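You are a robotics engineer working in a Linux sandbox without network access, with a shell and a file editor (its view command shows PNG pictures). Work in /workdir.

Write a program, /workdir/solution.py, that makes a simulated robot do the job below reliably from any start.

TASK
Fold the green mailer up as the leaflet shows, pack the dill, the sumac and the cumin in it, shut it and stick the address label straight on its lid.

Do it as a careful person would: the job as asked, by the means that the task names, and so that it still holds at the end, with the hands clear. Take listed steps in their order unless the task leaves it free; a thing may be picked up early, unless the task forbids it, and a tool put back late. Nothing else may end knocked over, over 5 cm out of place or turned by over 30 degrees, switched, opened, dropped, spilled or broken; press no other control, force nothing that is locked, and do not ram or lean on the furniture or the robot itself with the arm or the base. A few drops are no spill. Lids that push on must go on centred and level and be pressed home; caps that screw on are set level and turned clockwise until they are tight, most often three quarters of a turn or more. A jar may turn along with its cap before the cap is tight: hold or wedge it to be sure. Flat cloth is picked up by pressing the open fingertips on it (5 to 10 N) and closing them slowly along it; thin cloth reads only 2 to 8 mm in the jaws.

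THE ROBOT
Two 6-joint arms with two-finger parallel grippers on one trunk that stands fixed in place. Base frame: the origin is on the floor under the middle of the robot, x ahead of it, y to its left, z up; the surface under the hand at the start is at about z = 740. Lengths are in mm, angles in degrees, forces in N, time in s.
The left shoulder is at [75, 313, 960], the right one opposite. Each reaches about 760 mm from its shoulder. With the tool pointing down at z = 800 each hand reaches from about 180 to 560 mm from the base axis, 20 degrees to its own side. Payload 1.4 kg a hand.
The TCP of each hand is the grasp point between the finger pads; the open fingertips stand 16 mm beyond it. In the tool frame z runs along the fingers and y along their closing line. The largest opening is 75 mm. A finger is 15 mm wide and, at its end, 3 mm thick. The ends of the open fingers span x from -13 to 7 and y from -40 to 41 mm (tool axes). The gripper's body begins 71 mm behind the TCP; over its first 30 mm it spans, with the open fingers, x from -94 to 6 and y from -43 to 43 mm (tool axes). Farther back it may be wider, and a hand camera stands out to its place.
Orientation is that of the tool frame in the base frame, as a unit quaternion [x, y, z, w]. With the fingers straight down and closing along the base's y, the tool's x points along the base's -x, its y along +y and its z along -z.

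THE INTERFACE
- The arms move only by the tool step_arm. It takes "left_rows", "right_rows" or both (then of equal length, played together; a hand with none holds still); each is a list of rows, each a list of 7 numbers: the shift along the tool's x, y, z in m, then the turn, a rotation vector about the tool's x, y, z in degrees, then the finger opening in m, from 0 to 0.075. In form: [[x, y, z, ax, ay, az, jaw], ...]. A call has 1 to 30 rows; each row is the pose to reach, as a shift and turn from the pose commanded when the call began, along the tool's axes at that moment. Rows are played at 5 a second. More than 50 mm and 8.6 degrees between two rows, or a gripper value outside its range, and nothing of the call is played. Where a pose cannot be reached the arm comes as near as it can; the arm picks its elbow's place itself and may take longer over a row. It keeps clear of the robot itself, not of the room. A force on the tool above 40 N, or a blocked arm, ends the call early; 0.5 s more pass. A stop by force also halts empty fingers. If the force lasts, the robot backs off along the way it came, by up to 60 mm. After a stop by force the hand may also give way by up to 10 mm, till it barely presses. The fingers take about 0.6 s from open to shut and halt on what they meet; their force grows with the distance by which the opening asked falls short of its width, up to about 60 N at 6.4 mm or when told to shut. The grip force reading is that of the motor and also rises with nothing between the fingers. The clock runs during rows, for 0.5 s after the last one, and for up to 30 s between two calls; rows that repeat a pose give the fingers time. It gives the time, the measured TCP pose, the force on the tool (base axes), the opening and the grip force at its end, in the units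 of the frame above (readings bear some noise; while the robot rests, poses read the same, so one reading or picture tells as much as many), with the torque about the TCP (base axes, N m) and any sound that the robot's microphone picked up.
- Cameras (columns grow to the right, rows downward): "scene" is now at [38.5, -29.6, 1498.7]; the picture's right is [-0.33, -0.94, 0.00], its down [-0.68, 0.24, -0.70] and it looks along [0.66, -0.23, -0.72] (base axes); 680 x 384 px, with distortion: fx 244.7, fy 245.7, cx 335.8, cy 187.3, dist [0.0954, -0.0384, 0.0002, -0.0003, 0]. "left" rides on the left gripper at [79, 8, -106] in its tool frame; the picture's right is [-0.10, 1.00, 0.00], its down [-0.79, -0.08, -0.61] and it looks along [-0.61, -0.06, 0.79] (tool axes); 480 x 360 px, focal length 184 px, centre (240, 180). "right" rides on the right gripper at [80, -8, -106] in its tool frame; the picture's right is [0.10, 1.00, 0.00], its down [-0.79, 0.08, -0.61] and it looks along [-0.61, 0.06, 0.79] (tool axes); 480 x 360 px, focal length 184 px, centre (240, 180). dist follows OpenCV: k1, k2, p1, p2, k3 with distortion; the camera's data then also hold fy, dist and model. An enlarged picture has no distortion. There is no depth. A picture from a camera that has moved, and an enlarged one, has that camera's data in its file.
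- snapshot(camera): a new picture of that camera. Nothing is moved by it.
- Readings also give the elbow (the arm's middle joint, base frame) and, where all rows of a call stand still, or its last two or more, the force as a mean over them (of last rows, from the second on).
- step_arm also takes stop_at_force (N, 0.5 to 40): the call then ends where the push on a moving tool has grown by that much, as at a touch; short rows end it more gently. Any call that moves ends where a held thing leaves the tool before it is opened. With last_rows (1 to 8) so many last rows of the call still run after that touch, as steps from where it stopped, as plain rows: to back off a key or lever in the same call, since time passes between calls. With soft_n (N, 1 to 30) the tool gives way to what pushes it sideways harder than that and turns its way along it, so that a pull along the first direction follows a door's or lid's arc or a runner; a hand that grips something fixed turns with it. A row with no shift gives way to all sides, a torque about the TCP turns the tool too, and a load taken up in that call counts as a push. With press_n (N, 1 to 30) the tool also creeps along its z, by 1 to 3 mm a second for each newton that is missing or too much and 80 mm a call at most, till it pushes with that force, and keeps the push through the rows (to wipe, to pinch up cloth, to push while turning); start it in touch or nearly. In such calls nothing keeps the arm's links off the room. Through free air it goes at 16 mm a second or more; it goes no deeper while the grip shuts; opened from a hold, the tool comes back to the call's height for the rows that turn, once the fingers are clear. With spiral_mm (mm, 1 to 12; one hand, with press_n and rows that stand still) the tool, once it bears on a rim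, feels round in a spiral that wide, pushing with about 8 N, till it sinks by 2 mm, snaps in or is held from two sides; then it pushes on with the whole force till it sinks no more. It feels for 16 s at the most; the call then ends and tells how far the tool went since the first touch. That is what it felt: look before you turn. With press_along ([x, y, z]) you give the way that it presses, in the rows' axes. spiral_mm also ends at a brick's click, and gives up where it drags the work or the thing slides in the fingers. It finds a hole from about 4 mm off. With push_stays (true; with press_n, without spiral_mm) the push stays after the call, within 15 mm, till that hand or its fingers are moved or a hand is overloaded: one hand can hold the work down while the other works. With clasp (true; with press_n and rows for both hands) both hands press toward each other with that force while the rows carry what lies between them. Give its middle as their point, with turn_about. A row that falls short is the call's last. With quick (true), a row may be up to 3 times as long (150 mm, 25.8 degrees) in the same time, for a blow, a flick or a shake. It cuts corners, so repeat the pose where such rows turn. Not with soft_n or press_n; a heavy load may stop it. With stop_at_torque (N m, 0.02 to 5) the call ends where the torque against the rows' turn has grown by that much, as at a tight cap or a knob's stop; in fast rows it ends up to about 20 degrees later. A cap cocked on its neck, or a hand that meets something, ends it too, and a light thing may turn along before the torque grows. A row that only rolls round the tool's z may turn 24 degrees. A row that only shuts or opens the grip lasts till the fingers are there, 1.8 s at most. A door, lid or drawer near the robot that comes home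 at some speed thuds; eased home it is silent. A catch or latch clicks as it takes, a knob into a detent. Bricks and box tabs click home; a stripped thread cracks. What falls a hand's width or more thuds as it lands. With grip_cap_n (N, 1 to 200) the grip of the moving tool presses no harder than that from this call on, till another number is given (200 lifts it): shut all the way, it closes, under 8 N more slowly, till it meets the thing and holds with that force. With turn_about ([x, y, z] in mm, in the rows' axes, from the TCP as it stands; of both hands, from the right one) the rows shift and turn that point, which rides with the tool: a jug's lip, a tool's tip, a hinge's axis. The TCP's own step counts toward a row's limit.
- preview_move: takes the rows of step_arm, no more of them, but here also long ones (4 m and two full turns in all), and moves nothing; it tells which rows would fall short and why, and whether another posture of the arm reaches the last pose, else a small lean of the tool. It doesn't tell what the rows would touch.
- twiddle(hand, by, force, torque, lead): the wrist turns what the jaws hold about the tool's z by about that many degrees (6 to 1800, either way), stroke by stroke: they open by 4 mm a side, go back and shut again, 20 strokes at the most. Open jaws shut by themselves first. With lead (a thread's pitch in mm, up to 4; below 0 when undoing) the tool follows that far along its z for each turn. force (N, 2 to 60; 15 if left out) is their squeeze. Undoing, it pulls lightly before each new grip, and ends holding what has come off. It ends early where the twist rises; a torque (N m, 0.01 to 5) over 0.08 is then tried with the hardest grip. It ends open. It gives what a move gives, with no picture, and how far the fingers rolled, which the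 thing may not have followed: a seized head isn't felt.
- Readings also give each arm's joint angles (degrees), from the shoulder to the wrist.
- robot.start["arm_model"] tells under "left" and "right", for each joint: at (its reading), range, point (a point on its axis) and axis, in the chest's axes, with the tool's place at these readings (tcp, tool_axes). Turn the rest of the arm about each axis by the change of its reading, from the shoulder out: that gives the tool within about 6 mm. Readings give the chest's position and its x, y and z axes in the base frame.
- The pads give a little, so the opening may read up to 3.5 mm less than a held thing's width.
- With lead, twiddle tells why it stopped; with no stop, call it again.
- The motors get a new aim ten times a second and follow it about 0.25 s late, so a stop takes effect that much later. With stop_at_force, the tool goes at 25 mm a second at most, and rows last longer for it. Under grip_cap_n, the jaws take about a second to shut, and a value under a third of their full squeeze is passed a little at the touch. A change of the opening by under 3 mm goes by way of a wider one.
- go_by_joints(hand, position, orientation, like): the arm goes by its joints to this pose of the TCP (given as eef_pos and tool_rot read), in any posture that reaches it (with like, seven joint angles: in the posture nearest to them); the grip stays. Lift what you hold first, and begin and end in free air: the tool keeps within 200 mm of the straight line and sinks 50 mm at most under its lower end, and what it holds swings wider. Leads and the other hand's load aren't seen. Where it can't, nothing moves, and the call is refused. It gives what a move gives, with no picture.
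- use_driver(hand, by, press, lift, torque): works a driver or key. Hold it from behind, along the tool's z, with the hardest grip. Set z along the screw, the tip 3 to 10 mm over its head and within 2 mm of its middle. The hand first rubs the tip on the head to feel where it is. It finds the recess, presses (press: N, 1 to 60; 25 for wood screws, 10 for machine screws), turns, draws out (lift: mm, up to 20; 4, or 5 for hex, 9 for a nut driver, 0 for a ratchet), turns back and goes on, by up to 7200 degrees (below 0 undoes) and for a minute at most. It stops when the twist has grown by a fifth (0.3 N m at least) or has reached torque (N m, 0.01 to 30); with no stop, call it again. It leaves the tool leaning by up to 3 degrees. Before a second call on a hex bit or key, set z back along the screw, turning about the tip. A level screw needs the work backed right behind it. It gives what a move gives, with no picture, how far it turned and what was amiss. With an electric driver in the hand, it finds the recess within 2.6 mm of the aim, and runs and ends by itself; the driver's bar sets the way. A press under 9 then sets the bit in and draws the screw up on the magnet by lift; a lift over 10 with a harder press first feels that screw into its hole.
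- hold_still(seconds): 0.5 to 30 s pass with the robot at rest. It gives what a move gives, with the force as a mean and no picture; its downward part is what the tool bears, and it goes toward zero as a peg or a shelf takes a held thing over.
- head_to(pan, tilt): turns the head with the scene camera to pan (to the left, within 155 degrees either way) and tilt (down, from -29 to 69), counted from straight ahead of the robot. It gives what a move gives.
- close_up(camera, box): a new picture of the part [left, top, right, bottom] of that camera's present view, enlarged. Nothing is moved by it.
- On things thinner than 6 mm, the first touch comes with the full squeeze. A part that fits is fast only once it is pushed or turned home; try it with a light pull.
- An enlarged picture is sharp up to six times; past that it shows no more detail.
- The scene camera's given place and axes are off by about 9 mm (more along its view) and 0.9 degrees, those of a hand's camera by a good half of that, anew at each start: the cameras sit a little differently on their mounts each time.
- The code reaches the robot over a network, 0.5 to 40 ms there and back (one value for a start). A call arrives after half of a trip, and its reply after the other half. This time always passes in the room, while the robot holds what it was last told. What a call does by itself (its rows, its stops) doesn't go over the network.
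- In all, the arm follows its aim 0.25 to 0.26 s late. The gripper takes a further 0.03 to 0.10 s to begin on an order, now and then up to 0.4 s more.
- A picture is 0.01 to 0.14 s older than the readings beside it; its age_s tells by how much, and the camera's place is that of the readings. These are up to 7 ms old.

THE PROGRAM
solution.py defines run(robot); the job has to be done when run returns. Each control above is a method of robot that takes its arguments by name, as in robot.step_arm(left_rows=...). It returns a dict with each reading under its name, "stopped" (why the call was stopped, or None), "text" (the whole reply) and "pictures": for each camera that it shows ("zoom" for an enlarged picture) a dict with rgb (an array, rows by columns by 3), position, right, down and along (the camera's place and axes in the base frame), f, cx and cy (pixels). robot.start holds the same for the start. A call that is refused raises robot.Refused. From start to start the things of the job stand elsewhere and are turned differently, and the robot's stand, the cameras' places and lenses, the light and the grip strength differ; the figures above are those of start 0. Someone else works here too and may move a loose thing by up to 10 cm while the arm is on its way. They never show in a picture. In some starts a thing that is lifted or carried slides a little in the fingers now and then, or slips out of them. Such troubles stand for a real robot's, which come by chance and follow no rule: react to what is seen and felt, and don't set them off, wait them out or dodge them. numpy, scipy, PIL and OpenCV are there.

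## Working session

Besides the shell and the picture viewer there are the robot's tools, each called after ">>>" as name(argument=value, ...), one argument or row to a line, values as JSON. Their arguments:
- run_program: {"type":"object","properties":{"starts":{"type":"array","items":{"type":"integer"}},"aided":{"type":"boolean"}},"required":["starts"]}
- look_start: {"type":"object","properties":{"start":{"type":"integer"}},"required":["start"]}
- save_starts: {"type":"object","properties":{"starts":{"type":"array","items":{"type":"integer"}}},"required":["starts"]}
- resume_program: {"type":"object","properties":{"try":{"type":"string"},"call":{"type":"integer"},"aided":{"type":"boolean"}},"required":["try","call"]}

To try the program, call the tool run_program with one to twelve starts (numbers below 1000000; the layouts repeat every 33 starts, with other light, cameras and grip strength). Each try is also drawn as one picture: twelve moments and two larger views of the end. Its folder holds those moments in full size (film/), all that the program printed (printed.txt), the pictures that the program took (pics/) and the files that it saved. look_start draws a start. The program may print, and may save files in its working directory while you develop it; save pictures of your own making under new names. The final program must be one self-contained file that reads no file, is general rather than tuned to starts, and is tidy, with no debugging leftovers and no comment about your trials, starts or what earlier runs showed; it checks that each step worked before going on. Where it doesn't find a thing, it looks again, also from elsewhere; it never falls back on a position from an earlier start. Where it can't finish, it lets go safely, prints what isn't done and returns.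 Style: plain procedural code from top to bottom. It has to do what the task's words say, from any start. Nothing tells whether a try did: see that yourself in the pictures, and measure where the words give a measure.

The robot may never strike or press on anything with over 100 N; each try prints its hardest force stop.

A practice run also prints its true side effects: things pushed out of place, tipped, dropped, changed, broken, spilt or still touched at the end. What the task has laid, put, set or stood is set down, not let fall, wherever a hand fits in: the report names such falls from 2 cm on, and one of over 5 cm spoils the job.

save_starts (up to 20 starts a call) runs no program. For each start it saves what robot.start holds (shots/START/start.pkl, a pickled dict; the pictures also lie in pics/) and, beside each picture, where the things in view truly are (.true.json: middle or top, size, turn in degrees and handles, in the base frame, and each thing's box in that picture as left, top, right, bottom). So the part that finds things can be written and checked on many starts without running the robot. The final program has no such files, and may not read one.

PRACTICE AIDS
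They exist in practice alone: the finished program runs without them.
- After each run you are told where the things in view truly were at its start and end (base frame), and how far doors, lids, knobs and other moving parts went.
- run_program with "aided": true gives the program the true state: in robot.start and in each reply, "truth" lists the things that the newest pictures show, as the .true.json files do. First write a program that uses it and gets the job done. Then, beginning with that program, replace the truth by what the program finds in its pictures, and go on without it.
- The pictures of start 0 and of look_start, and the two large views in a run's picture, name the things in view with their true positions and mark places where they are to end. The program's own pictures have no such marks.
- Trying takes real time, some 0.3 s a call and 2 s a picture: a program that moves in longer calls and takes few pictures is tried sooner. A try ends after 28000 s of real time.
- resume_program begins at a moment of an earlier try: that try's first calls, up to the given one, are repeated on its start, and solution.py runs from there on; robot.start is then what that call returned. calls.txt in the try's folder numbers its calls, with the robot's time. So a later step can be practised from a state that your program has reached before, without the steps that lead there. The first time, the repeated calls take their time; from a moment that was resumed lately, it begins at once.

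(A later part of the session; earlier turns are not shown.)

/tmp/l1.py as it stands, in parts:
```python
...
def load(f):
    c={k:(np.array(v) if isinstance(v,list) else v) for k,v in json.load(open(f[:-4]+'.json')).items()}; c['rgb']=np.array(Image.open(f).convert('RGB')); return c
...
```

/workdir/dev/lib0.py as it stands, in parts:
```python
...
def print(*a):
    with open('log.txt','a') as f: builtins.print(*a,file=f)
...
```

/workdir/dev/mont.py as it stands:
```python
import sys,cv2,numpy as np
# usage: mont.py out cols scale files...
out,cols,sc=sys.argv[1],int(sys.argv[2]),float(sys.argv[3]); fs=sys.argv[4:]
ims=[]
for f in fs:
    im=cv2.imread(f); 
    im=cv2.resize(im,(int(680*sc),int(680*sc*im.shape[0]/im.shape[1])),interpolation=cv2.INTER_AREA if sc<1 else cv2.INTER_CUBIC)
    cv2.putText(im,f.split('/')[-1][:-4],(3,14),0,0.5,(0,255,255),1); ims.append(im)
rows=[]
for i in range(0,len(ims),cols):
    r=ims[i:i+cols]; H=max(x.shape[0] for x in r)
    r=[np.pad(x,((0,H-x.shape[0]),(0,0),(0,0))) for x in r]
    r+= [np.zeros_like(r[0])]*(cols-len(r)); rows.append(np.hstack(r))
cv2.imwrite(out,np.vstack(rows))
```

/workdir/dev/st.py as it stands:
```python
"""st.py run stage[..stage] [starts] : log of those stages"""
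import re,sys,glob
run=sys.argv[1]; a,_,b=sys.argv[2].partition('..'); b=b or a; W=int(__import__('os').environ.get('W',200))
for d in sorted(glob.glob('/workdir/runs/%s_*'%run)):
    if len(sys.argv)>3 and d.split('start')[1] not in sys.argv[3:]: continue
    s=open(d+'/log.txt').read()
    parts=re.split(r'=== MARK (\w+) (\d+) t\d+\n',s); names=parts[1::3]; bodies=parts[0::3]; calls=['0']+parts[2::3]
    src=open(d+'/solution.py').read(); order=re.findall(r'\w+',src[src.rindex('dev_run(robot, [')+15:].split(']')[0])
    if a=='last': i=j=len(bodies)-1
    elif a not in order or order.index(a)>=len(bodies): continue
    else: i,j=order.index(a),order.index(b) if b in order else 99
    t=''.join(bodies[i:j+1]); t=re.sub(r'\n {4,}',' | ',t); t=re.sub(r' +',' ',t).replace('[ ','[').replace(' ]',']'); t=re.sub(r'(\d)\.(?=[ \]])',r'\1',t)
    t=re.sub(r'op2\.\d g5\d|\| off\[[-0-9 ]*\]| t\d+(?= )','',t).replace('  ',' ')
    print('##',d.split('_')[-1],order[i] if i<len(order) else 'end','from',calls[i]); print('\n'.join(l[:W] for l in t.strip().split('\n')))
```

```bash
cd /workdir; W=220 python3 dev/st.py 063 crease_back..left_ears 46 62 | cut -c1-220 | head -90
```

```text
## start46 crease_back from 128
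#132 held L[-51 187 68] e[1 0 2] F[0 -8 2] R[177 20 0] e[1 4 -3] F[-2 3 24] op19.8 g0
#134 peak L[-52 -74 95] e[0 2 0] F[-1 1 0] R[177 20 0] e[1 4 -3] F[0 1 24] op19.8 g0 | lid=11 rbe=-4 | look#138 251/2 back:79/45 back:79/45
#138 let L[-187 -49 110] e[3 1 0] F[1 3 0] R[187 -54 110] e[3 -4 0] F[0 3 0] op19.8 g0 | lid=1 rbe=-1 | look#140 174/1 back:79/45
#144 hold R[62 -52 24] e[1 0 -2] F[-2 2 3] | lfe=-1 fw=81 bw=79 box[428 11 -93] z2 tilt1
UNREACH left [-186.9 81.6 80.3] [-1.4 75.2 28.9 86 50.5 -7.3] 10.8
#145 behind L[-119 76 10] e[-1 0 -1] F[0 0 1] | z2 tilt2
#146 half L[-99 29 30] e[-1 6 7] F[-12 2 4] r[0 -2 2] | fw=100 low=-3 rfe=-1 lbe=28 lwg=4 box[411 -9 -98] off[20 -17 -5] z8 tilt16 z8 tilt16
#149 peak L[-77 63 37] e[-12 28 17] F[-24 -1 19] r[5 0 5] R[101 -75 16] e[41 -23 -10] F[15 -7 32] r[-6 -8 -9] op3.6 g53 | fw=93 lwg=48 box[415 -42 -106] off[53 -11 -13] z4 tilt9 z4 tilt9
 #151 TEXT the right wrist leant on something, up to 7 N
 #152 TEXT the right forearm leant on something, up to 6 N | look#153 7/66 PLACE[8 43 -2] front:81/98 back:110/96 left back ear:87/28 | look#155 0/0 PLACE[-302 -92 5] front:80/98 back:82/96 left back ear:87/28 | look#157
TROUBLE #160 left_ears the mailer was not found | fw=98 low=-0 bw=96 lwg=25 lid=6 box[410 -28 -98] off[39 -17 -5] z7 tilt15
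 #162 TEXT the right forearm leant on something, up to 7 N
 #163 TEXT the right forearm leant on something, up to 7 N
 #165 TEXT the right forearm leant on something, up to 6 N
#174 hold R[59 -51 24] e[0 2 -2] F[-1 2 6] | fw=84 bw=78 lid=1 z2 tilt4
#178 behind L[-128 62 13] e[0 1 -1] F[0 -1 2] | fw=85 box[429 13 -90] z4 tilt5
#179 half L[-99 28 26] e[0 5 3] F[-6 3 0] | fw=94 lbe=50 lwg=91 box[421 12 -89] off[0 -9 1] z8 tilt13 z8 tilt13
 #181 TEXT stopped in row 9 (left hand): the force on the tool passed its limit at 40 N (the readings are from after the stop); the commanded pose is now the measured one
 #181 STOPPED stopped in row 9 (left hand): the force on the tool passed its limit at 40 N (the readings are from after the stop); the commanded pose is now the measured one
TROUBLE #181 left_ears a move was stopped (stopped in row 9 (left hand): the force on the tool passed its limit at 40 N (the readings are from after the stop); the commanded pose is now the measured one) | fw=90 lbe=44 l
 #187 TEXT right hand out of reach, approached as far as the arm can: row 10 (row 10: joint 4 at its end (1 is at the shoulder); short by 8.0 mm and 1.0 degrees)
TROUBLE #187 left_ears a move was stopped (None) | fw=78 bw=80 lwg=48 lid=8 box[410 -29 -95] off[42 -20 -5]
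UNREACH right [454 -238.3 263.5] [-32.7 -23.3 114.7 86 93.4 -72.2] 7.3
## start62 crease_back from 125
#129 held L[-52 183 71] e[0 0 -1] F[-1 -7 1] R[176 19 1] e[0 3 -2] F[0 1 23] op19.9 g0
#131 peak L[-51 -76 93] e[1 0 -2] F[0 1 2] R[176 19 1] e[0 3 -2] F[-1 1 22] op19.9 g0 | lid=12 rbe=-4 | look#135 216/2 back:79/45 back:79/45
#135 let L[-188 -49 110] e[2 1 0] F[0 2 0] R[186 -53 110] e[1 -3 0] F[-1 3 0] op19.9 g0 | lid=1 rbe=-1 | look#137 142/2 back:79/45
#143 hold R[62 -52 24] e[2 -2 -2] F[-1 0 5] | fw=80 bw=79 box[409 -26 -93]
#146 behind L[-119 76 12] e[-1 0 1] F[1 6 -2]
#147 half L[-102 24 27] e[-4 1 5] F[-4 4 -2] | fw=99 lbe=24 lwg=20 box[390 -42 -96] off[17 -19 -2] z5 tilt15 z5 tilt15
 #149 TEXT the right forearm leant on something, up to 6 N
#150 peak L[-75 56 39] e[-10 21 20] F[-26 -3 22] r[4 -1 4] R[102 -75 15] e[42 -25 -11] F[14 -6 29] r[-6 -9 -8] op3.2 g50 | fw=95 lbe=19 lwg=31 box[391 -75 -105] off[50 -16 -11] z4 tilt11 z4 tilt11
 #152 TEXT the right forearm leant on something, up to 12 N
 #153 TEXT the right forearm leant on something, up to 11 N | look#154 -6/8 PLACE[-83 13 23] front:80/98 back:106/99 left back ear:87/19 | look#156 9/15 PLACE[486 5 16] front:42/98 back:78/99 left back ear:87/19 | look#1
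TROUBLE #161 left_ears the mailer was not found | fw=98 bw=99 lid=3 box[386 -67 -99] off[42 -21 -5] z4 tilt14
 #163 TEXT the right forearm leant on something, up to 10 N
 #164 TEXT the right forearm leant on something, up to 9 N
 #166 TEXT the right forearm leant on something, up to 9 N
#177 hold R[61 -51 25] e[2 -1 -1] F[-2 1 0] | fw=81 bw=77 lwg=17 lid=1 box[390 -72 -99] | look#179 101/12 front:80/86
#182 behind L[-126 66 13] e[0 0 0] F[1 4 -3] | fw=88 box[406 -20 -89] off[0 -3 0] z5 tilt7
#183 half L[-97 24 28] e[2 1 6] F[-6 2 2] | fw=98 lbe=39 lwg=48 box[387 -29 -89] off[9 -22 0] z4 tilt14 z4 tilt14
 #185 TEXT the right forearm leant on something, up to 9 N
#186 peak L[-77 61 38] e[-12 25 18] F[-27 -1 20] r[5 -1 5] R[98 -76 17] e[42 -28 -9] F[14 -5 31] r[-7 -9 -8] op3.6 g50 | fw=93 lbe=18 lwg=40 box[395 -70 -101] off[50 -14 -12] z4 tilt8 z4 tilt8
 #188 TEXT the right wrist leant on something, up to 12 N
 #189 TEXT the right wrist leant on something, up to 10 N | look#190 -1/87 PLACE[25 41 0] front:63/97 back:110/98 lid:11/5 left back ear:36/18 | look#192 12/11 PLACE[486 -5 11] front:42/97 back:72/98 | look#194 3/11 PLAC
TROUBLE #197 left_ears the mailer was not found | fw=98 bw=98 lwg=22 lid=4 box[385 -59 -93] off[39 -24 -4] z4 tilt13
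 #199 TEXT the right wrist leant on something, up to 10 N
 #200 TEXT the right forearm leant on something, up to 9 N
 #202 TEXT the right forearm leant on something, up to 9 N
#213 hold R[61 -52 25] e[2 -3 -1] F[0 2 3] | fw=82 bw=78 lid=1 box[388 -64 -95] z1 tilt2 | look#215 68/27 front:81/90 lid:6/1
#218 behind L[-126 64 14] e[0 -1 0] F[0 4 -3] | fw=99 box[393 -21 -89] off[3 -15 1] z6 tilt16
#219 half L[-94 23 30] e[4 2 8] F[-2 5 -1] | fw=103 lbe=29 lwg=50 box[379 -25 -87] off[7 -30 3] z3 tilt17 z3 tilt17
 #221 TEXT the right forearm leant on something, up to 9 N
 #221 TEXT stopped in row 9 (left hand): the force on the tool passed its limit at 40 N (the readings are from after the stop); the commanded pose is now the measured one
 #221 STOPPED stopped in row 9 (left hand): the force on the tool passed its limit at 40 N (the readings are from after the stop); the commanded pose is now the measured one
TROUBLE #221 left_ears a move was stopped (stopped in row 9 (left hand): the force on the tool passed its limit at 40 N (the readings are from after the stop); the commanded pose is now the measured one) | fw=96 lbe=19 l
 #223 TEXT the right forearm leant on something, up to 8 N
 #224 TEXT the right forearm leant on something, up to 7 N
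 #226 TEXT the right forearm leant on something, up to 7 N
```

```bash
cd /workdir; cat dev/pic.py; ls runs/063_start46 runs/063_start46/pics | head -80 | tr '\n' ' '; python3 dev/pic.py 063 46 2 1 145 146 149 179
```

```text
"""pic.py RUN START cols scale call... : montage (/tmp/a.png) of the first zoom at or after each call"""
import sys,glob,os,subprocess
d='/workdir/runs/%s_start%s/'%(sys.argv[1],sys.argv[2])
calls=[int(l.split()[0]) for l in open(d+'calls.txt') if 'close_up' in l]
pics=sorted(glob.glob(d+'pics/*_zoom.png'),key=lambda f:int(os.path.basename(f).split('_')[0]))
if len(calls)!=len(pics): print('mismatch',len(calls),len(pics))
k0=len(calls)-len(pics)
fs=[pics[next(i for i,c in enumerate(calls) if c>=int(a))-k0] for a in sys.argv[5:]]
print([os.path.basename(f) for f in fs])
subprocess.run(['python3','/workdir/dev/mont.py','/tmp/a.png',sys.argv[3],sys.argv[4]]+fs)
runs/063_start46: calls.txt film film.png l_0040.pkl l_0066.pkl l_0068.pkl l_0071.pkl l_0073.pkl l_0075.pkl l_0077.pkl l_0086.pkl l_0092.pkl l_0094.pkl l_0097.pkl l_0099.pkl l_0101.pkl l_0103.pkl l_0117.pkl l_0121.pkl l_0128.pkl l_0130.pkl l_0138.pkl l_0140.pkl l_0144.pkl l_0153.pkl l_0155.pkl l_0157.pkl l_0159.pkl l_0168.pkl l_0169.pkl l_0171.pkl l_0174.pkl l_0176.pkl log.txt mark_calibrate_arms.pkl mark_crease_back.pkl mark_crease_front.pkl mark_move_back.pkl mark_raise_front.pkl mark_raise_lid.pkl mark_survey.pkl pics printed.txt solution.py  runs/063_start46/pics: 000_left.json 000_left.png 000_right.json 000_right.png 000_scene.json 000_scene.png 007_scene.json 007_scene.png 008_zoom.json 008_zoom.png 009_scene.json 009_scene.png 010_zoom.json 010_zoom.png 011_scene.json 011_scene.png 012_zoom.json 012_zoom.png 013_scene.json 013_scene.png 014_zoom.json 014_zoom.png 015_scene.json 015_scene.png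 016_zoom.json 016_zoom.png 019_left.json 019_left.png 022_left.json 022_left.png 024_left.json 024_left.png 027_left.json ['174_zoom.png', '174_zoom.png', '178_zoom.png', '210_zoom.png']
```

View /tmp/a.png

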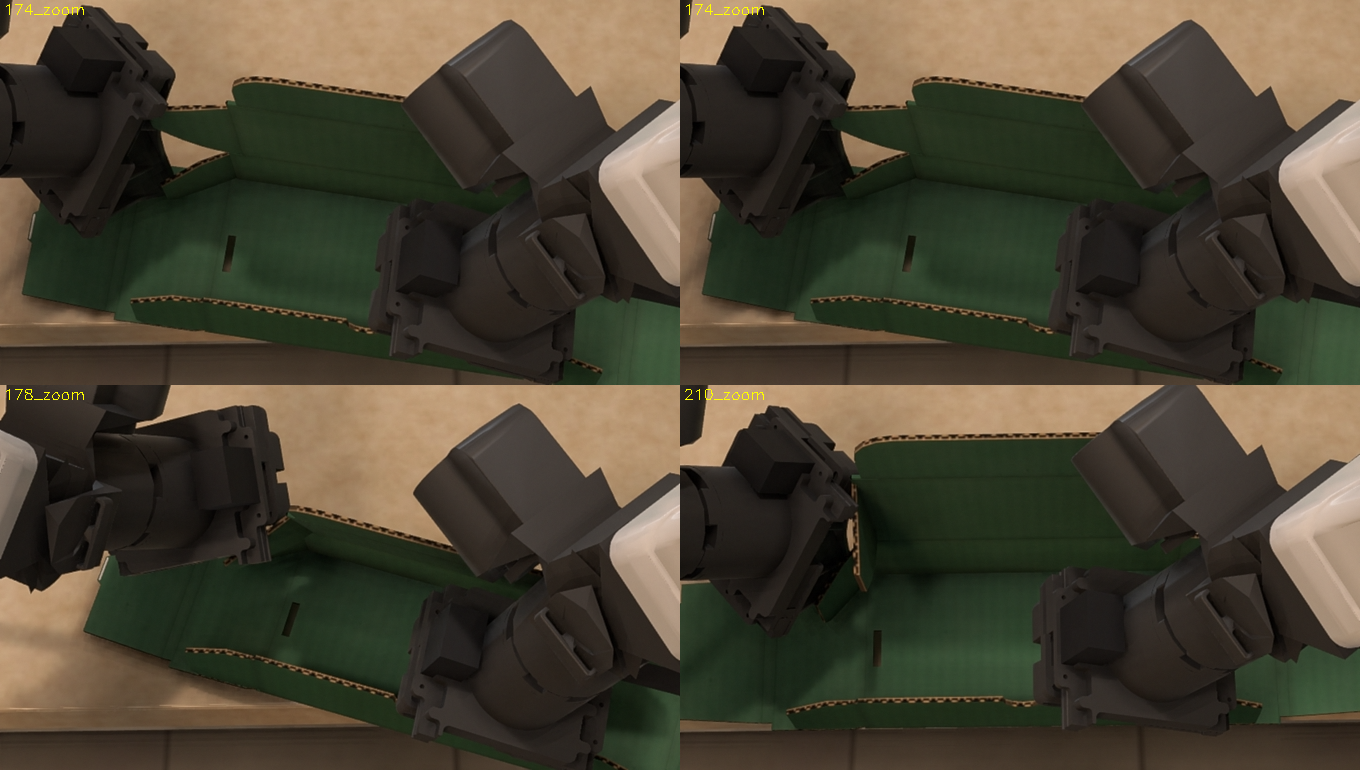

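```bash
cd /workdir; W=170 python3 dev/st.py 063 left_ears..right_ears 33 45 35 51 | grep -v "^UNREACH" | cut -c1-170 | head -80; grep -h "^edge" runs/063_start*/log.txt | head -20
```

```text
## start33 left_ears from 142
look#144 173/2 back:79/47
#149 hold R[61 -52 25] e[1 0 -1] F[-1 1 10] op2.7 g60 | fw=80 bw=78 box[370 11 -93]
#150 behind L[-119 75 11] e[-1 -1 0] F[0 0 2]
#151 half L[-96 24 24] e[2 1 1] F[0 3 -3] | lbe=88
#154 peak L[-64 38 21] e[1 3 1] F[-2 -3 1] R[62 -52 25] e[2 0 -1] F[-1 1 9] op2.7 g60 | bw=71 lbe=159
#158 let L[-173 29 103] e[0 3 1] F[1 0 -1] | lbe=91
#162 behind L[-118 -73 10] e[0 1 0] F[-2 -2 1]
#163 half L[-98 -22 19] e[1 -8 -2] F[-2 -4 1] | lfe=77 box[379 3 -97] off[7 9 -4] 
#166 peak L[-67 -29 17] e[-1 -1 -1] F[0 3 -2] R[64 -49 25] e[4 4 -1] F[2 1 8] r[1 0 -2] op2.7 g60 | lfe=167 off[6 8 -4] 
#170 let L[-183 -35 99] e[0 1 -1] F[1 0 -3] | lfe=96
#181 hold L[-62 -52 25] e[-2 -1 -1] F[2 2 7] op2.4 g60 | box[380 7 -93]
#185 behind R[118 77 6] e[0 0 -1] F[0 5 -2]
#186 half R[96 25 28] e[-2 -1 3] F[-1 3 -2] | rbe=87 off[-1 -2 -1] 
#189 peak L[-62 -53 25] e[-2 -2 -1] F[1 0 6] op2.4 g60 R[65 38 23] e[0 0 2] F[2 -2 2] | rbe=158 off[-2 -1 0] 
#193 let R[175 32 107] e[1 3 3] F[0 0 -1] | rbe=90
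#196 behind R[118 -74 10] e[0 0 0] F[-1 2 -2]
#197 half R[98 -18 21] e[-1 -4 0] F[2 -4 2] | rfe=82 box[386 13 -90] off[-6 5 3] 
#200 peak L[-63 -52 25] e[-3 -1 -1] F[-2 -1 6] op2.4 g60 R[67 -31 18] e[1 -3 0] F[0 2 -1] | rfe=163 off[-5 4 2] 
#204 let R[184 -31 101] e[1 1 1] F[-1 -1 -2] | rfe=93
## start35 left_ears from 139
look#141 172/2 back:79/46 lid:3/12 | look#144 156/2 lid:3/12
#144 hold R[58 -52 26] e[-1 3 0] F[0 0 11] | fw=80 bw=78 box[380 22 -93]
#148 behind L[-118 77 9] e[0 1 -1] F[1 6 -3]
#149 half L[-96 22 26] e[2 -1 3] F[0 3 -2] | lbe=87
#152 peak L[-65 36 22] e[0 0 2] F[-2 -3 1] R[58 -52 26] e[-1 2 0] F[0 0 10] | lbe=154 bw=72 lid=1
#156 let L[-175 28 103] e[-2 2 1] F[1 1 -2] | lbe=88
#157 behind L[-118 -74 10] e[0 0 0] F[-1 -2 2]
#158 half L[-98 -18 21] e[1 -4 0] F[-2 -4 2] | lfe=82 box[386 18 -96] off[5 6 -3] 
#161 peak L[-67 -29 18] e[-1 0 0] F[0 3 -2] R[59 -50 26] e[0 5 0] F[0 -1 9] r[1 0 -2] | lfe=163 off[5 6 -2] 
#165 let L[-183 -30 100] e[-1 3 0] F[1 0 -2] | lfe=93
#173 hold L[-58 -52 25] e[1 2 -1] F[-1 1 11] | box[392 21 -93]
#178 behind R[118 77 6] e[0 0 -1] F[-1 6 -2] | fw=81 box[371 90 -90]
#179 half R[98 22 26] e[-1 -3 0] F[-1 3 -3] | rbe=84 fw=84 z3 tilt3 | z3 tilt3
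#182 peak L[-59 -50 26] e[0 -3 0] F[-1 -4 19] R[65 39 22] e[0 1 1] F[3 -3 2] | rbe=156 fw=81
#186 let R[172 28 106] e[0 2 1] F[0 0 -3] | rbe=89
#189 behind R[119 -74 10] e[1 -1 -1] F[-1 2 -1]
#190 half R[98 -16 20] e[-1 -3 0] F[4 -5 3] | rfe=89 box[376 91 -87] off[-2 3 3] 
#193 peak L[-58 -49 25] e[1 -1 -1] F[0 -2 16] R[68 -31 16] e[2 -3 -2] F[1 1 3] | rfe=161 off[-2 3 2] 
#197 let R[180 -28 100] e[1 0 0] F[-1 0 -1] | rfe=92
## start45 left_ears from 140
look#142 146/11 back:79/45 lid:3/12 | look#146 153/16 lid:3/12
#146 hold R[62 -52 24] e[2 -2 -2] F[-1 1 2] | fw=80 bw=79 box[373 54 -93]
#149 behind L[-118 76 11] e[0 1 0] F[0 5 -2]
#150 half L[-97 23 26] e[2 0 3] F[0 2 -2] | lbe=88
#153 peak L[-64 36 23] e[1 1 3] F[0 -3 2] R[62 -52 24] e[3 -3 -2] F[0 1 5] | bw=72 lbe=156 | look#157 158/14 lid:3/12
#157 let L[-176 26 103] e[-3 0 1] F[0 -1 -3] | lbe=89
#160 behind L[-118 -73 11] e[0 0 0] F[0 2 -2]
#161 half L[-97 -20 19] e[2 -7 -2] F[-2 -4 2] | lfe=82 box[378 49 -96] off[5 6 -3] 
#164 peak L[-68 -31 16] e[-2 -3 -2] F[0 3 -1] R[64 -49 24] e[4 -1 -2] F[2 0 4] | lfe=167 off[5 6 -3] | look#168 148/15 lid:4/12
#168 let L[-185 -29 97] e[-2 2 -3] F[0 0 -1] | lfe=95 | look#171 209/3 lid:3/12 | look#173 139/2 lid:3/12 | look#176 125/3 lid:3/12
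#176 hold L[-61 -52 25] e[-2 1 -1] F[0 0 12] | box[381 52 -93] | look#178 184/2 lid:2/12
#182 behind R[118 75 5] e[0 -2 -2] F[-1 6 -2] | box[373 118 -91]
#183 half R[98 20 24] e[-1 -5 -1] F[1 1 -3] | rbe=83
#186 peak L[-61 -50 25] e[0 -3 -1] F[0 -3 20] R[65 38 21] e[1 0 1] F[3 -2 3] | rbe=156 bw=70 | look#190 196/8 lid:3/12
#190 let R[173 26 106] e[0 -1 1] F[-2 0 -2] | rbe=89
#191 behind R[118 -73 12] e[0 0 1] F[2 -1 2]
#192 half R[95 -11 23] e[-4 2 3] F[4 -3 2] | rfe=92 box[378 119 -89] off[-2 3 2] 
#195 peak L[-61 -49 25] e[0 -1 -1] F[-2 -1 15] R[65 -30 17] e[-2 -2 -1] F[1 2 1] | rfe=158 off[-2 3 2] | look#199 162/8 lid:3/12
#199 let R[180 -27 100] e[0 -1 1] F[-1 1 -1] | rfe=90
## start51 left_ears from 137
look#139 185/2 back:79/46
#142 hold R[59 -52 25] e[0 2 -1] F[-1 1 6] | bw=77 box[375 -30 -93] off[0 -2 0]
#146 behind L[-118 76 10] e[0 0 -1] F[1 6 -2] 
#147 half L[-95 20 27] e[4 -3 4] F[1 4 -3] | lbe=90 off[0 -2 0] 
#150 peak L[-64 34 25] e[1 -1 5] F[-2 -3 2] R[59 -53 25] e[0 2 -1] F[-1 1 7] | bw=72 lbe=151 off[0 -2 0] 
#154 let L[-172 23 104] e[2 -3 2] F[0 0 -2] | lbe=86
#158 behind L[-116 -70 12] e[2 4 2] F[0 -1 -2]
#159 half L[-97 -15 22] e[2 -1 0] F[-2 -3 2] | lfe=84 box[381 -36 -96] off[6 5 -3] 
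#162 peak L[-66 -29 18] e[0 0 -1] F[0 3 -1] R[60 -51 25] e[2 3 -1] F[0 -1 7] r[1 0 -2] | lfe=162 off[6 5 -3] 
#166 let L[-184 -29 103] e[0 5 2] F[1 0 -2] | lfe=92 off[0 -2 0]
#174 hold L[-59 -52 25] e[0 1 -1] F[-1 -2 9] | box[387 -33 -92]
#177 behind R[118 78 7] e[0 1 0] F[0 5 -2] 
#178 half R[99 28 28] e[0 2 3] F[0 3 -2] | rbe=80 off[0 -2 -1] 
#181 peak L[-59 -52 25] e[0 2 -1] F[-1 -1 10] R[66 42 23] e[1 3 2] F[0 -2 2] | rbe=161
#185 let R[176 32 108] e[3 4 3] F[-1 0 -3] | rbe=92
#189 behind R[116 -72 11] e[-2 2 1] F[1 0 0]
#190 half R[100 -21 21] e[1 -7 0] F[1 -3 0] | rfe=81 box[391 -30 -90] off[-3 3 2] 
#193 peak L[-60 -50 25] e[-1 3 -1] F[-1 -2 9] R[70 -34 16] e[3 -5 -2] F[1 3 -1] | rfe=162 off[-3 3 1] 
#197 let R[185 -29 101] e[4 -3 1] F[0 1 -1] | rfe=92
edge [313.  -0.] goal [344.9  14.2 -89.8]
edge [326.6   0. ] goal [356.8  26.4 -90.5]
edge [200.3   0. ] goal [268.4  15.2 -90.5]
edge [251.1   0. ] goal [319.1  -0.5 -90.7]
edge [326.   0.] goal [356.   57.9 -90. ]
edge [376.8  -0. ] goal [406.5  15.  -89.1]
edge [324.6  -0. ] goal [354.4  15.  -89.5]
edge [321.1  -0. ] goal [350.9  15.  -89.1]
edge [265.1   0. ] goal [333.5  15.  -91.4]
edge [360.5   0. ] goal [390.4 -18.5 -90.2]
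```

```bash
cd /workdir; python3 - <<'E'
import pickle
L=pickle.load(open('dev/layouts.pkl','rb'))
print(type(L)); k=list(L)[0] if isinstance(L,dict) else 0; print(L[k])
E
cat src/aids.py | sed -n 1,197p | head -210
```

```text
<class 'dict'>
{'place': array([472.,  -2., -79.]), 'edge': array([ 3.26984e+02, -8.00000e-03]), 'T': {'green mailer': {'name': 'green mailer', 'centre': [472.0, -2.0, 741.0], 'size': [186.0, 93.0, 3.0], 'yaw': -79.0, 'tilt': 0, 'foot_top_z': [740.0, 743.0], 'box': [212, 145, 304, 189]}, 'dill': {'name': 'dill', 'centre': [614.0, 224.0, 759.0], 'size': [42.0, 42.0, 22.0], 'yaw': 27.0, 'tilt': 0, 'foot_top_z': [748.0, 770.0]}, 'green mailer inside': {'name': 'green mailer inside', 'top': [476.0, -1.0, 743.0], 'size': [142.0, 66.0], 'yaw': -79.0}, 'sumac': {'name': 'sumac', 'centre': [575.0, 300.0, 759.0], 'size': [42.0, 42.0, 22.0], 'yaw': 27.0, 'tilt': 0, 'foot_top_z': [748.0, 770.0], 'box': [352, 201, 373, 217]}, 'cumin': {'name': 'cumin', 'centre': [537.0, 376.0, 759.0], 'size': [42.0, 42.0, 22.0], 'yaw': 27.0, 'tilt': 0, 'foot_top_z': [748.0, 770.0], 'box': [385, 191, 409, 208]}, 'address label': {'name': 'address label', 'centre': [453.0, -445.0, 815.0], 'size': [50.0, 70.0, 0.0], 'yaw': -58.0, 'tilt': 0, 'foot_top_z': [815.0, 816.0], 'box': [0, 174, 14, 191]}, 'green mailer front wall': {'name': 'green mailer front wall', 'centre': [401.0, -15.0, 741.0], 'moves': 'turns', 'axis': [-0.19, 0.98, 0.0], 'pivot': [426.0, -10.0, 741.0], 'now': 0.0, 'shut_open': [90.0, 0.0], 'box': [209, 120, 307, 154]}, 'green mailer right front ear': {'name': 'green mailer right front ear', 'centre': [422.0, -123.0, 741.0], 'handles': [[429.0, -137.0, 741.0]], 'moves': 'turns', 'axis': [-0.98, -0.19, 0.0], 'pivot': [416.0, -104.0, 741.0], 'now': -0.0, 'shut_open':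 [90.0, 0.0], 'box': [188, 130, 213, 155]}, 'green mailer right outer wall': {'name': 'green mailer right outer wall', 'centre': [494.0, -120.0, 741.0], 'moves': 'turns', 'axis': [-0.98, -0.19, 0.0], 'pivot': [489.0, -93.0, 741.0], 'now': -0.0, 'shut_open': [90.0, 0.0], 'box': [185, 154, 219, 191]}, 'green mailer left front ear': {'name': 'green mailer left front ear', 'centre': [381.0, 93.0, 741.0], 'handles': [[382.0, 108.0, 741.0]], 'moves': 'turns', 'axis': [0.98, 0.19, 0.0], 'pivot': [383.0, 73.0, 741.0], 'now': -0.0, 'shut_open': [90.0, 0.0], 'box': [303, 120, 328, 144]}, 'green mailer right wall top': {'name': 'green mailer right wall top', 'centre': [500.0, -149.0, 741.0], 'moves': 'turns', 'axis': [-0.98, -0.19, 0.0], 'pivot': [499.0, -145.0, 741.0], 'now': -0.0, 'shut_open': [90.0, 0.0], 'box': [183, 158, 195, 190]}, 'green mailer right inner wall': {'name': 'green mailer right inner wall', 'centre': [505.0, -177.0, 741.0], 'handles': [[509.0, -195.0, 741.0]], 'moves': 'turns', 'axis': [-0.98, -0.19, 0.0], 'pivot': [501.0, -152.0, 741.0], 'now': 0.0, 'shut_open': [90.0, 0.0], 'box': [158, 162, 193, 191]}, 'green mailer left outer wall': {'name': 'green mailer left outer wall', 'centre': [450.0, 116.0, 741.0], 'moves': 'turns', 'axis': [0.98, 0.19, 0.0], 'pivot': [455.0, 90.0, 741.0], 'now': -0.0, 'shut_open': [90.0, 0.0], 'box': [300, 142, 331, 180]}, 'green mailer back wall': {'name': 'green mailer back wall', 'centre': [544.0, 12.0, 741.0], 'moves': 'turns', 'axis': [0.19, -0.98, 0.0], 'pivot': [518.0, 7.0, 741.0], 'now': -0.0, 'shut_open': [90.0, 0.0], 'box': [220, 182, 281, 204]}, 'green mailer right back ear': {'name': 'green mailer right back ear', 'centre': [563.0, -96.0, 741.0], 'handles': [[562.0, -111.0, 741.0]], 'moves': 'turns', 'axis': [-0.98, -0.19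, 0.0], 'pivot': [561.0, -76.0, 741.0], 'now': 0.0, 'shut_open': [90.0, 0.0], 'box': [203, 189, 223, 204]}, 'green mailer left wall top': {'name': 'green mailer left wall top', 'centre': [444.0, 146.0, 741.0], 'moves': 'turns', 'axis': [0.98, 0.19, 0.0], 'pivot': [445.0, 142.0, 741.0], 'now': -0.0, 'shut_open': [90.0, 0.0], 'box': [321, 143, 333, 177]}}}


# ---------------------------------------------------------------- practice aids (not in the final program)
import pickle, base64, zlib, builtins, time as _time
np.set_printoptions(precision=1, suppress=True, linewidth=220)
DEV = dict(calls=0, truth={}, t0=_time.process_time())


def log(*a):
    with open('log.txt', 'a') as f:
        builtins.print(*[round(float(x), 1) if isinstance(x, (float, np.floating)) else x for x in a], file=f)


class Counted:
    def __init__(self, robot):
        self.r = robot; self.start = robot.start; self.Refused = robot.Refused
        self.keep(robot.start)

    def keep(self, reply):
        t = reply.get('truth')
        if t:
            t = t['things'] if isinstance(t, dict) else t
            DEV['fresh'] = {x['name'] for x in t}
            DEV['truth'].update({x['name']: x for x in t})

    def __getattr__(self, name):
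        def call(**k):
            try:
                reply = getattr(self.r, name)(**k)
            except self.Refused as e:
                log('REFUSED', name, str(e)[:200]); raise
            DEV['calls'] += 1
            self.keep(reply)
            for line in reply.get('text', '').split('\n'):
                if name in ('step_arm', 'hold_still') and line and not line.startswith(('clock', 'left_', 'right_', 'chest', 'head', 'left joints', 'right joints', 'stops so far', 'truth')):
                    log('  #%d TEXT' % DEV['calls'], line[:200])
            return reply
        return call


def note_miss(hand, tip, q, miss):
    if miss > 12 or miss > 1.5 and DEV.get('lastmiss') != DEV['calls']:
        DEV['lastmiss'] = DEV['calls']
        log('UNREACH', hand, to_box(tip), q, miss)


def note_reply(reply):
    if reply['stopped']:
        log('  #%d STOPPED' % DEV['calls'], reply['stopped'])


def short(name):
    n = name.replace('green mailer ', '')
    return {'lid': 'lid', 'tuck flap': 'tuck', 'left lid wing': 'lwg', 'right lid wing': 'rwg'}.get(n) or ''.join(w[0] for w in n.split())


def true_angles():
    return {short(k): v['now'] for k, v in DEV['truth'].items() if 'now' in v}


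def true_box():
    m = DEV['truth'].get('green mailer')
    return m and np.array([*m['centre'][:2], m['yaw']])


def fmt(v, d=0):
    return '[' + ' '.join('%g' % (round(float(x), d) + 0) for x in v) + ']'


def angs(tag=''):
    m = DEV['truth'].get('green mailer')
    if not m or 'dev_frame' not in S:
        return
    off = true_place() - S['box']; last = DEV.setdefault('last', {}); out = []
    for k, v in true_angles().items():
        if abs(v - last.get(k, 0)) > 1.4:
            last[k] = v; out.append('%s=%.0f' % (k, v))
    off = np.r_[turn(0, 0, -S['box'][2])[:2, :2] @ off[:2], off[2]]
    if np.abs(true_place() - last.get('box', 0)).max() > 2.5:
        last['box'] = true_place(); out.append('box' + fmt(true_place()))
    if np.abs(off).max() > 1.6: out.append('off' + fmt(off))
    if m['tilt'] > 1 or m['centre'][2] > 742.5: out.append('z%g tilt%g' % (m['centre'][2] - 741, m['tilt']))
    if out: log('    ', tag, *out)


def rq(tag, *hands):
    B = frame(S['box'])[1]; out = []
    for h in hands:
        tip, R = where(h); aim = S['aim'][h]; rot = B.T @ turn_of(R @ aim[1].T)
        out += [h[0].upper() + fmt(to_box(tip)), 'e' + fmt(B.T @ (tip - aim[0])), 'F' + fmt(B.T @ force(h))]
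        if np.abs(rot).max() > 2: out.append('r' + fmt(rot))
        if opening(h) > 0.5: out.append('op%.1f g%.0f' % (opening(h), S['reply'][h + '_grip_force']))
    log('#%d t%.0f' % (DEV['calls'], S['reply']['clock']), tag, *out)
    angs()


def see(*names):
    """Small zooms that make the truth of these panels fresh."""
    if 'dev_frame' not in S:
        return
    mid = {'front': (0, -72), 'back': (0, 72), 'lid': (0, 143), 'tuck': (0, 210), 'front ear': (108, -72), 'back ear': (108, 72), 'wing': (100, 145), 'outer': (120, 0), 'top': (149, 0), 'inner': (178, 0)}
    for n in names:
        x, y = mid[n.replace('left ', '').replace('right ', '')]
        scene_zoom(to_world(on(S['fold'], n, [-x if 'left' in n else x, y, 0])), 65)
    angs()


def peek(P=(0, 20, 40), radius=110):
    scene_zoom(to_world(P), radius); angs()


def lpeek(place=None):
    scene_zoom(to_world([19, 0, 70]) if place is None else to_world([0, 0, 90], place), 70); log_label()


def mark(name):
    state = {k: v for k, v in S.items() if k != 'robot'}
    if 'wide' in state: state['wide'] = dict(state['wide'], rgb=np.zeros_like(state['wide']['rgb']))
    state['reply'] = {k: v for k, v in state['reply'].items() if k not in ('pictures', 'truth', 'text')}
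    pickle.dump((DEV['calls'], base64.b64encode(zlib.compress(pickle.dumps((state, DEV['truth'])))).decode()), open('mark_%s.pkl' % name, 'wb'))
    log('=== MARK', name, DEV['calls'], 't%.0f' % S['reply']['clock'])


def dev_run(robot, names, resume=None):
    global wake_up
    if resume:
        DEV['calls'] = resume[0]
        state, DEV['truth'] = pickle.loads(zlib.decompress(base64.b64decode(resume[1])))
        DEV['fresh'] = set()
        wake_up = lambda robot: S.update(state, robot=robot)
    table = {s[0].__name__: s for s in STEPS}
    STEPS[:] = [table.get(n) or (globals()[n], 1, (), n) for n in names]
    try:
        _run(Counted(robot))
    except Exception:
        import traceback; log(traceback.format_exc()[-900:])


def note_trouble(step, trouble):
    log('TROUBLE #%d' % DEV['calls'], step.__name__, trouble)
    if not isinstance(trouble, Trouble):
        import traceback; log(traceback.format_exc()[-600:])
    if 'wide' in S: peek((0, 20, 40), 170)


def note_look(score, against, place, fold, free):
    import sys
    out = []
    if 'dev_frame' in S:
        e = place - true_place(); T = {LONG[k]: v for k, v in true_angles().items()}
        if (np.abs(e) > [3.5, 3, 2]).any(): out.append('PLACE' + fmt(e))
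        out += ['%s:%.0f/%.0f' % (n, fold[n], T[n]) for n in free if n in T and abs(fold[n] - T[n]) > (4.5 if n in ('back', 'lid', 'front', 'tuck') else 11)]
    else:
        last = DEV.setdefault('seen', {})
        for n in free:
            if abs(fold[n] - last.get(n, 0)) > 2.5: last[n] = fold[n]; out.append('%s=%.0f' % (n, fold[n]))
        if np.abs(place - last.get('box', 0)).max() > 2.5: last['box'] = place; out.append('box' + fmt(place))
    if out or score < 60 or against > .3 * score: log('    look#%d %d/%d' % (DEV['calls'], score, against), *out)
    pickle.dump(dict(call=DEV['calls'], box=S['box'], fold=dict(S['fold']), free=free, place=place, seen=fold), open('l_%04d.pkl' % DEV['calls'], 'wb'))


def note_tin(name, P, share):
    t = DEV['truth'].get(name) if 'dev_frame' in S else None
    log('    ', name, fmt(P), '%.2f' % share, 'e' + fmt(P - mine(np.array(t['centre']) - [0, 0, 11])) if t else '')


def note_label(place, agree):
    t = DEV['truth'].get('address label') if 'dev_frame' in S else None
    log('     label', fmt(place), '%.2f' % agree, 'e' + fmt(place[:2] - mine(np.array(t['centre']))[:2]) if t else '')


def note_frame():
    t = true_box()
    if t is not None:
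        S['dev_frame'] = (t, S['box'].copy())
    log('frame', S['box'], 'true', t, 'head', S['head'], 'edge', S['edge'][0], S['edge'][1] * 57)


def mine(P):
    t, m = S['dev_frame']
    return to_world(to_box(P, t), m)


def true_place():
    t = true_box()
    return np.r_[mine([t[0], t[1], TABLE])[:2], t[2] - S['dev_frame'][0][2] + S['dev_frame'][1][2]]


LONG = {'fw': 'front', 'bw': 'back', 'lid': 'lid', 'tuck': 'tuck'}
for _h in HANDS:
    for _a, _b in (('fe', 'front ear'), ('be', 'back ear'), ('ow', 'outer'), ('wt', 'top'), ('iw', 'inner'), ('wg', 'wing')):
        LONG[_h[0] + _a] = _h + ' ' + _b


def log_label():
    t = DEV['truth'].get('address label')
    if t and 'dev_frame' in S: log('     label', fmt(to_box(mine(np.array(t['centre'])))), 'yaw', t['yaw'] - true_box()[2], 'tilt', t['tilt'], 'z', fmt(np.array(t['foot_top_z']) - 740), {k: v for k, v in t.items() if k not in ('name', 'centre', 'size', 'yaw', 'tilt', 'foot_top_z', 'box')} or '')
```

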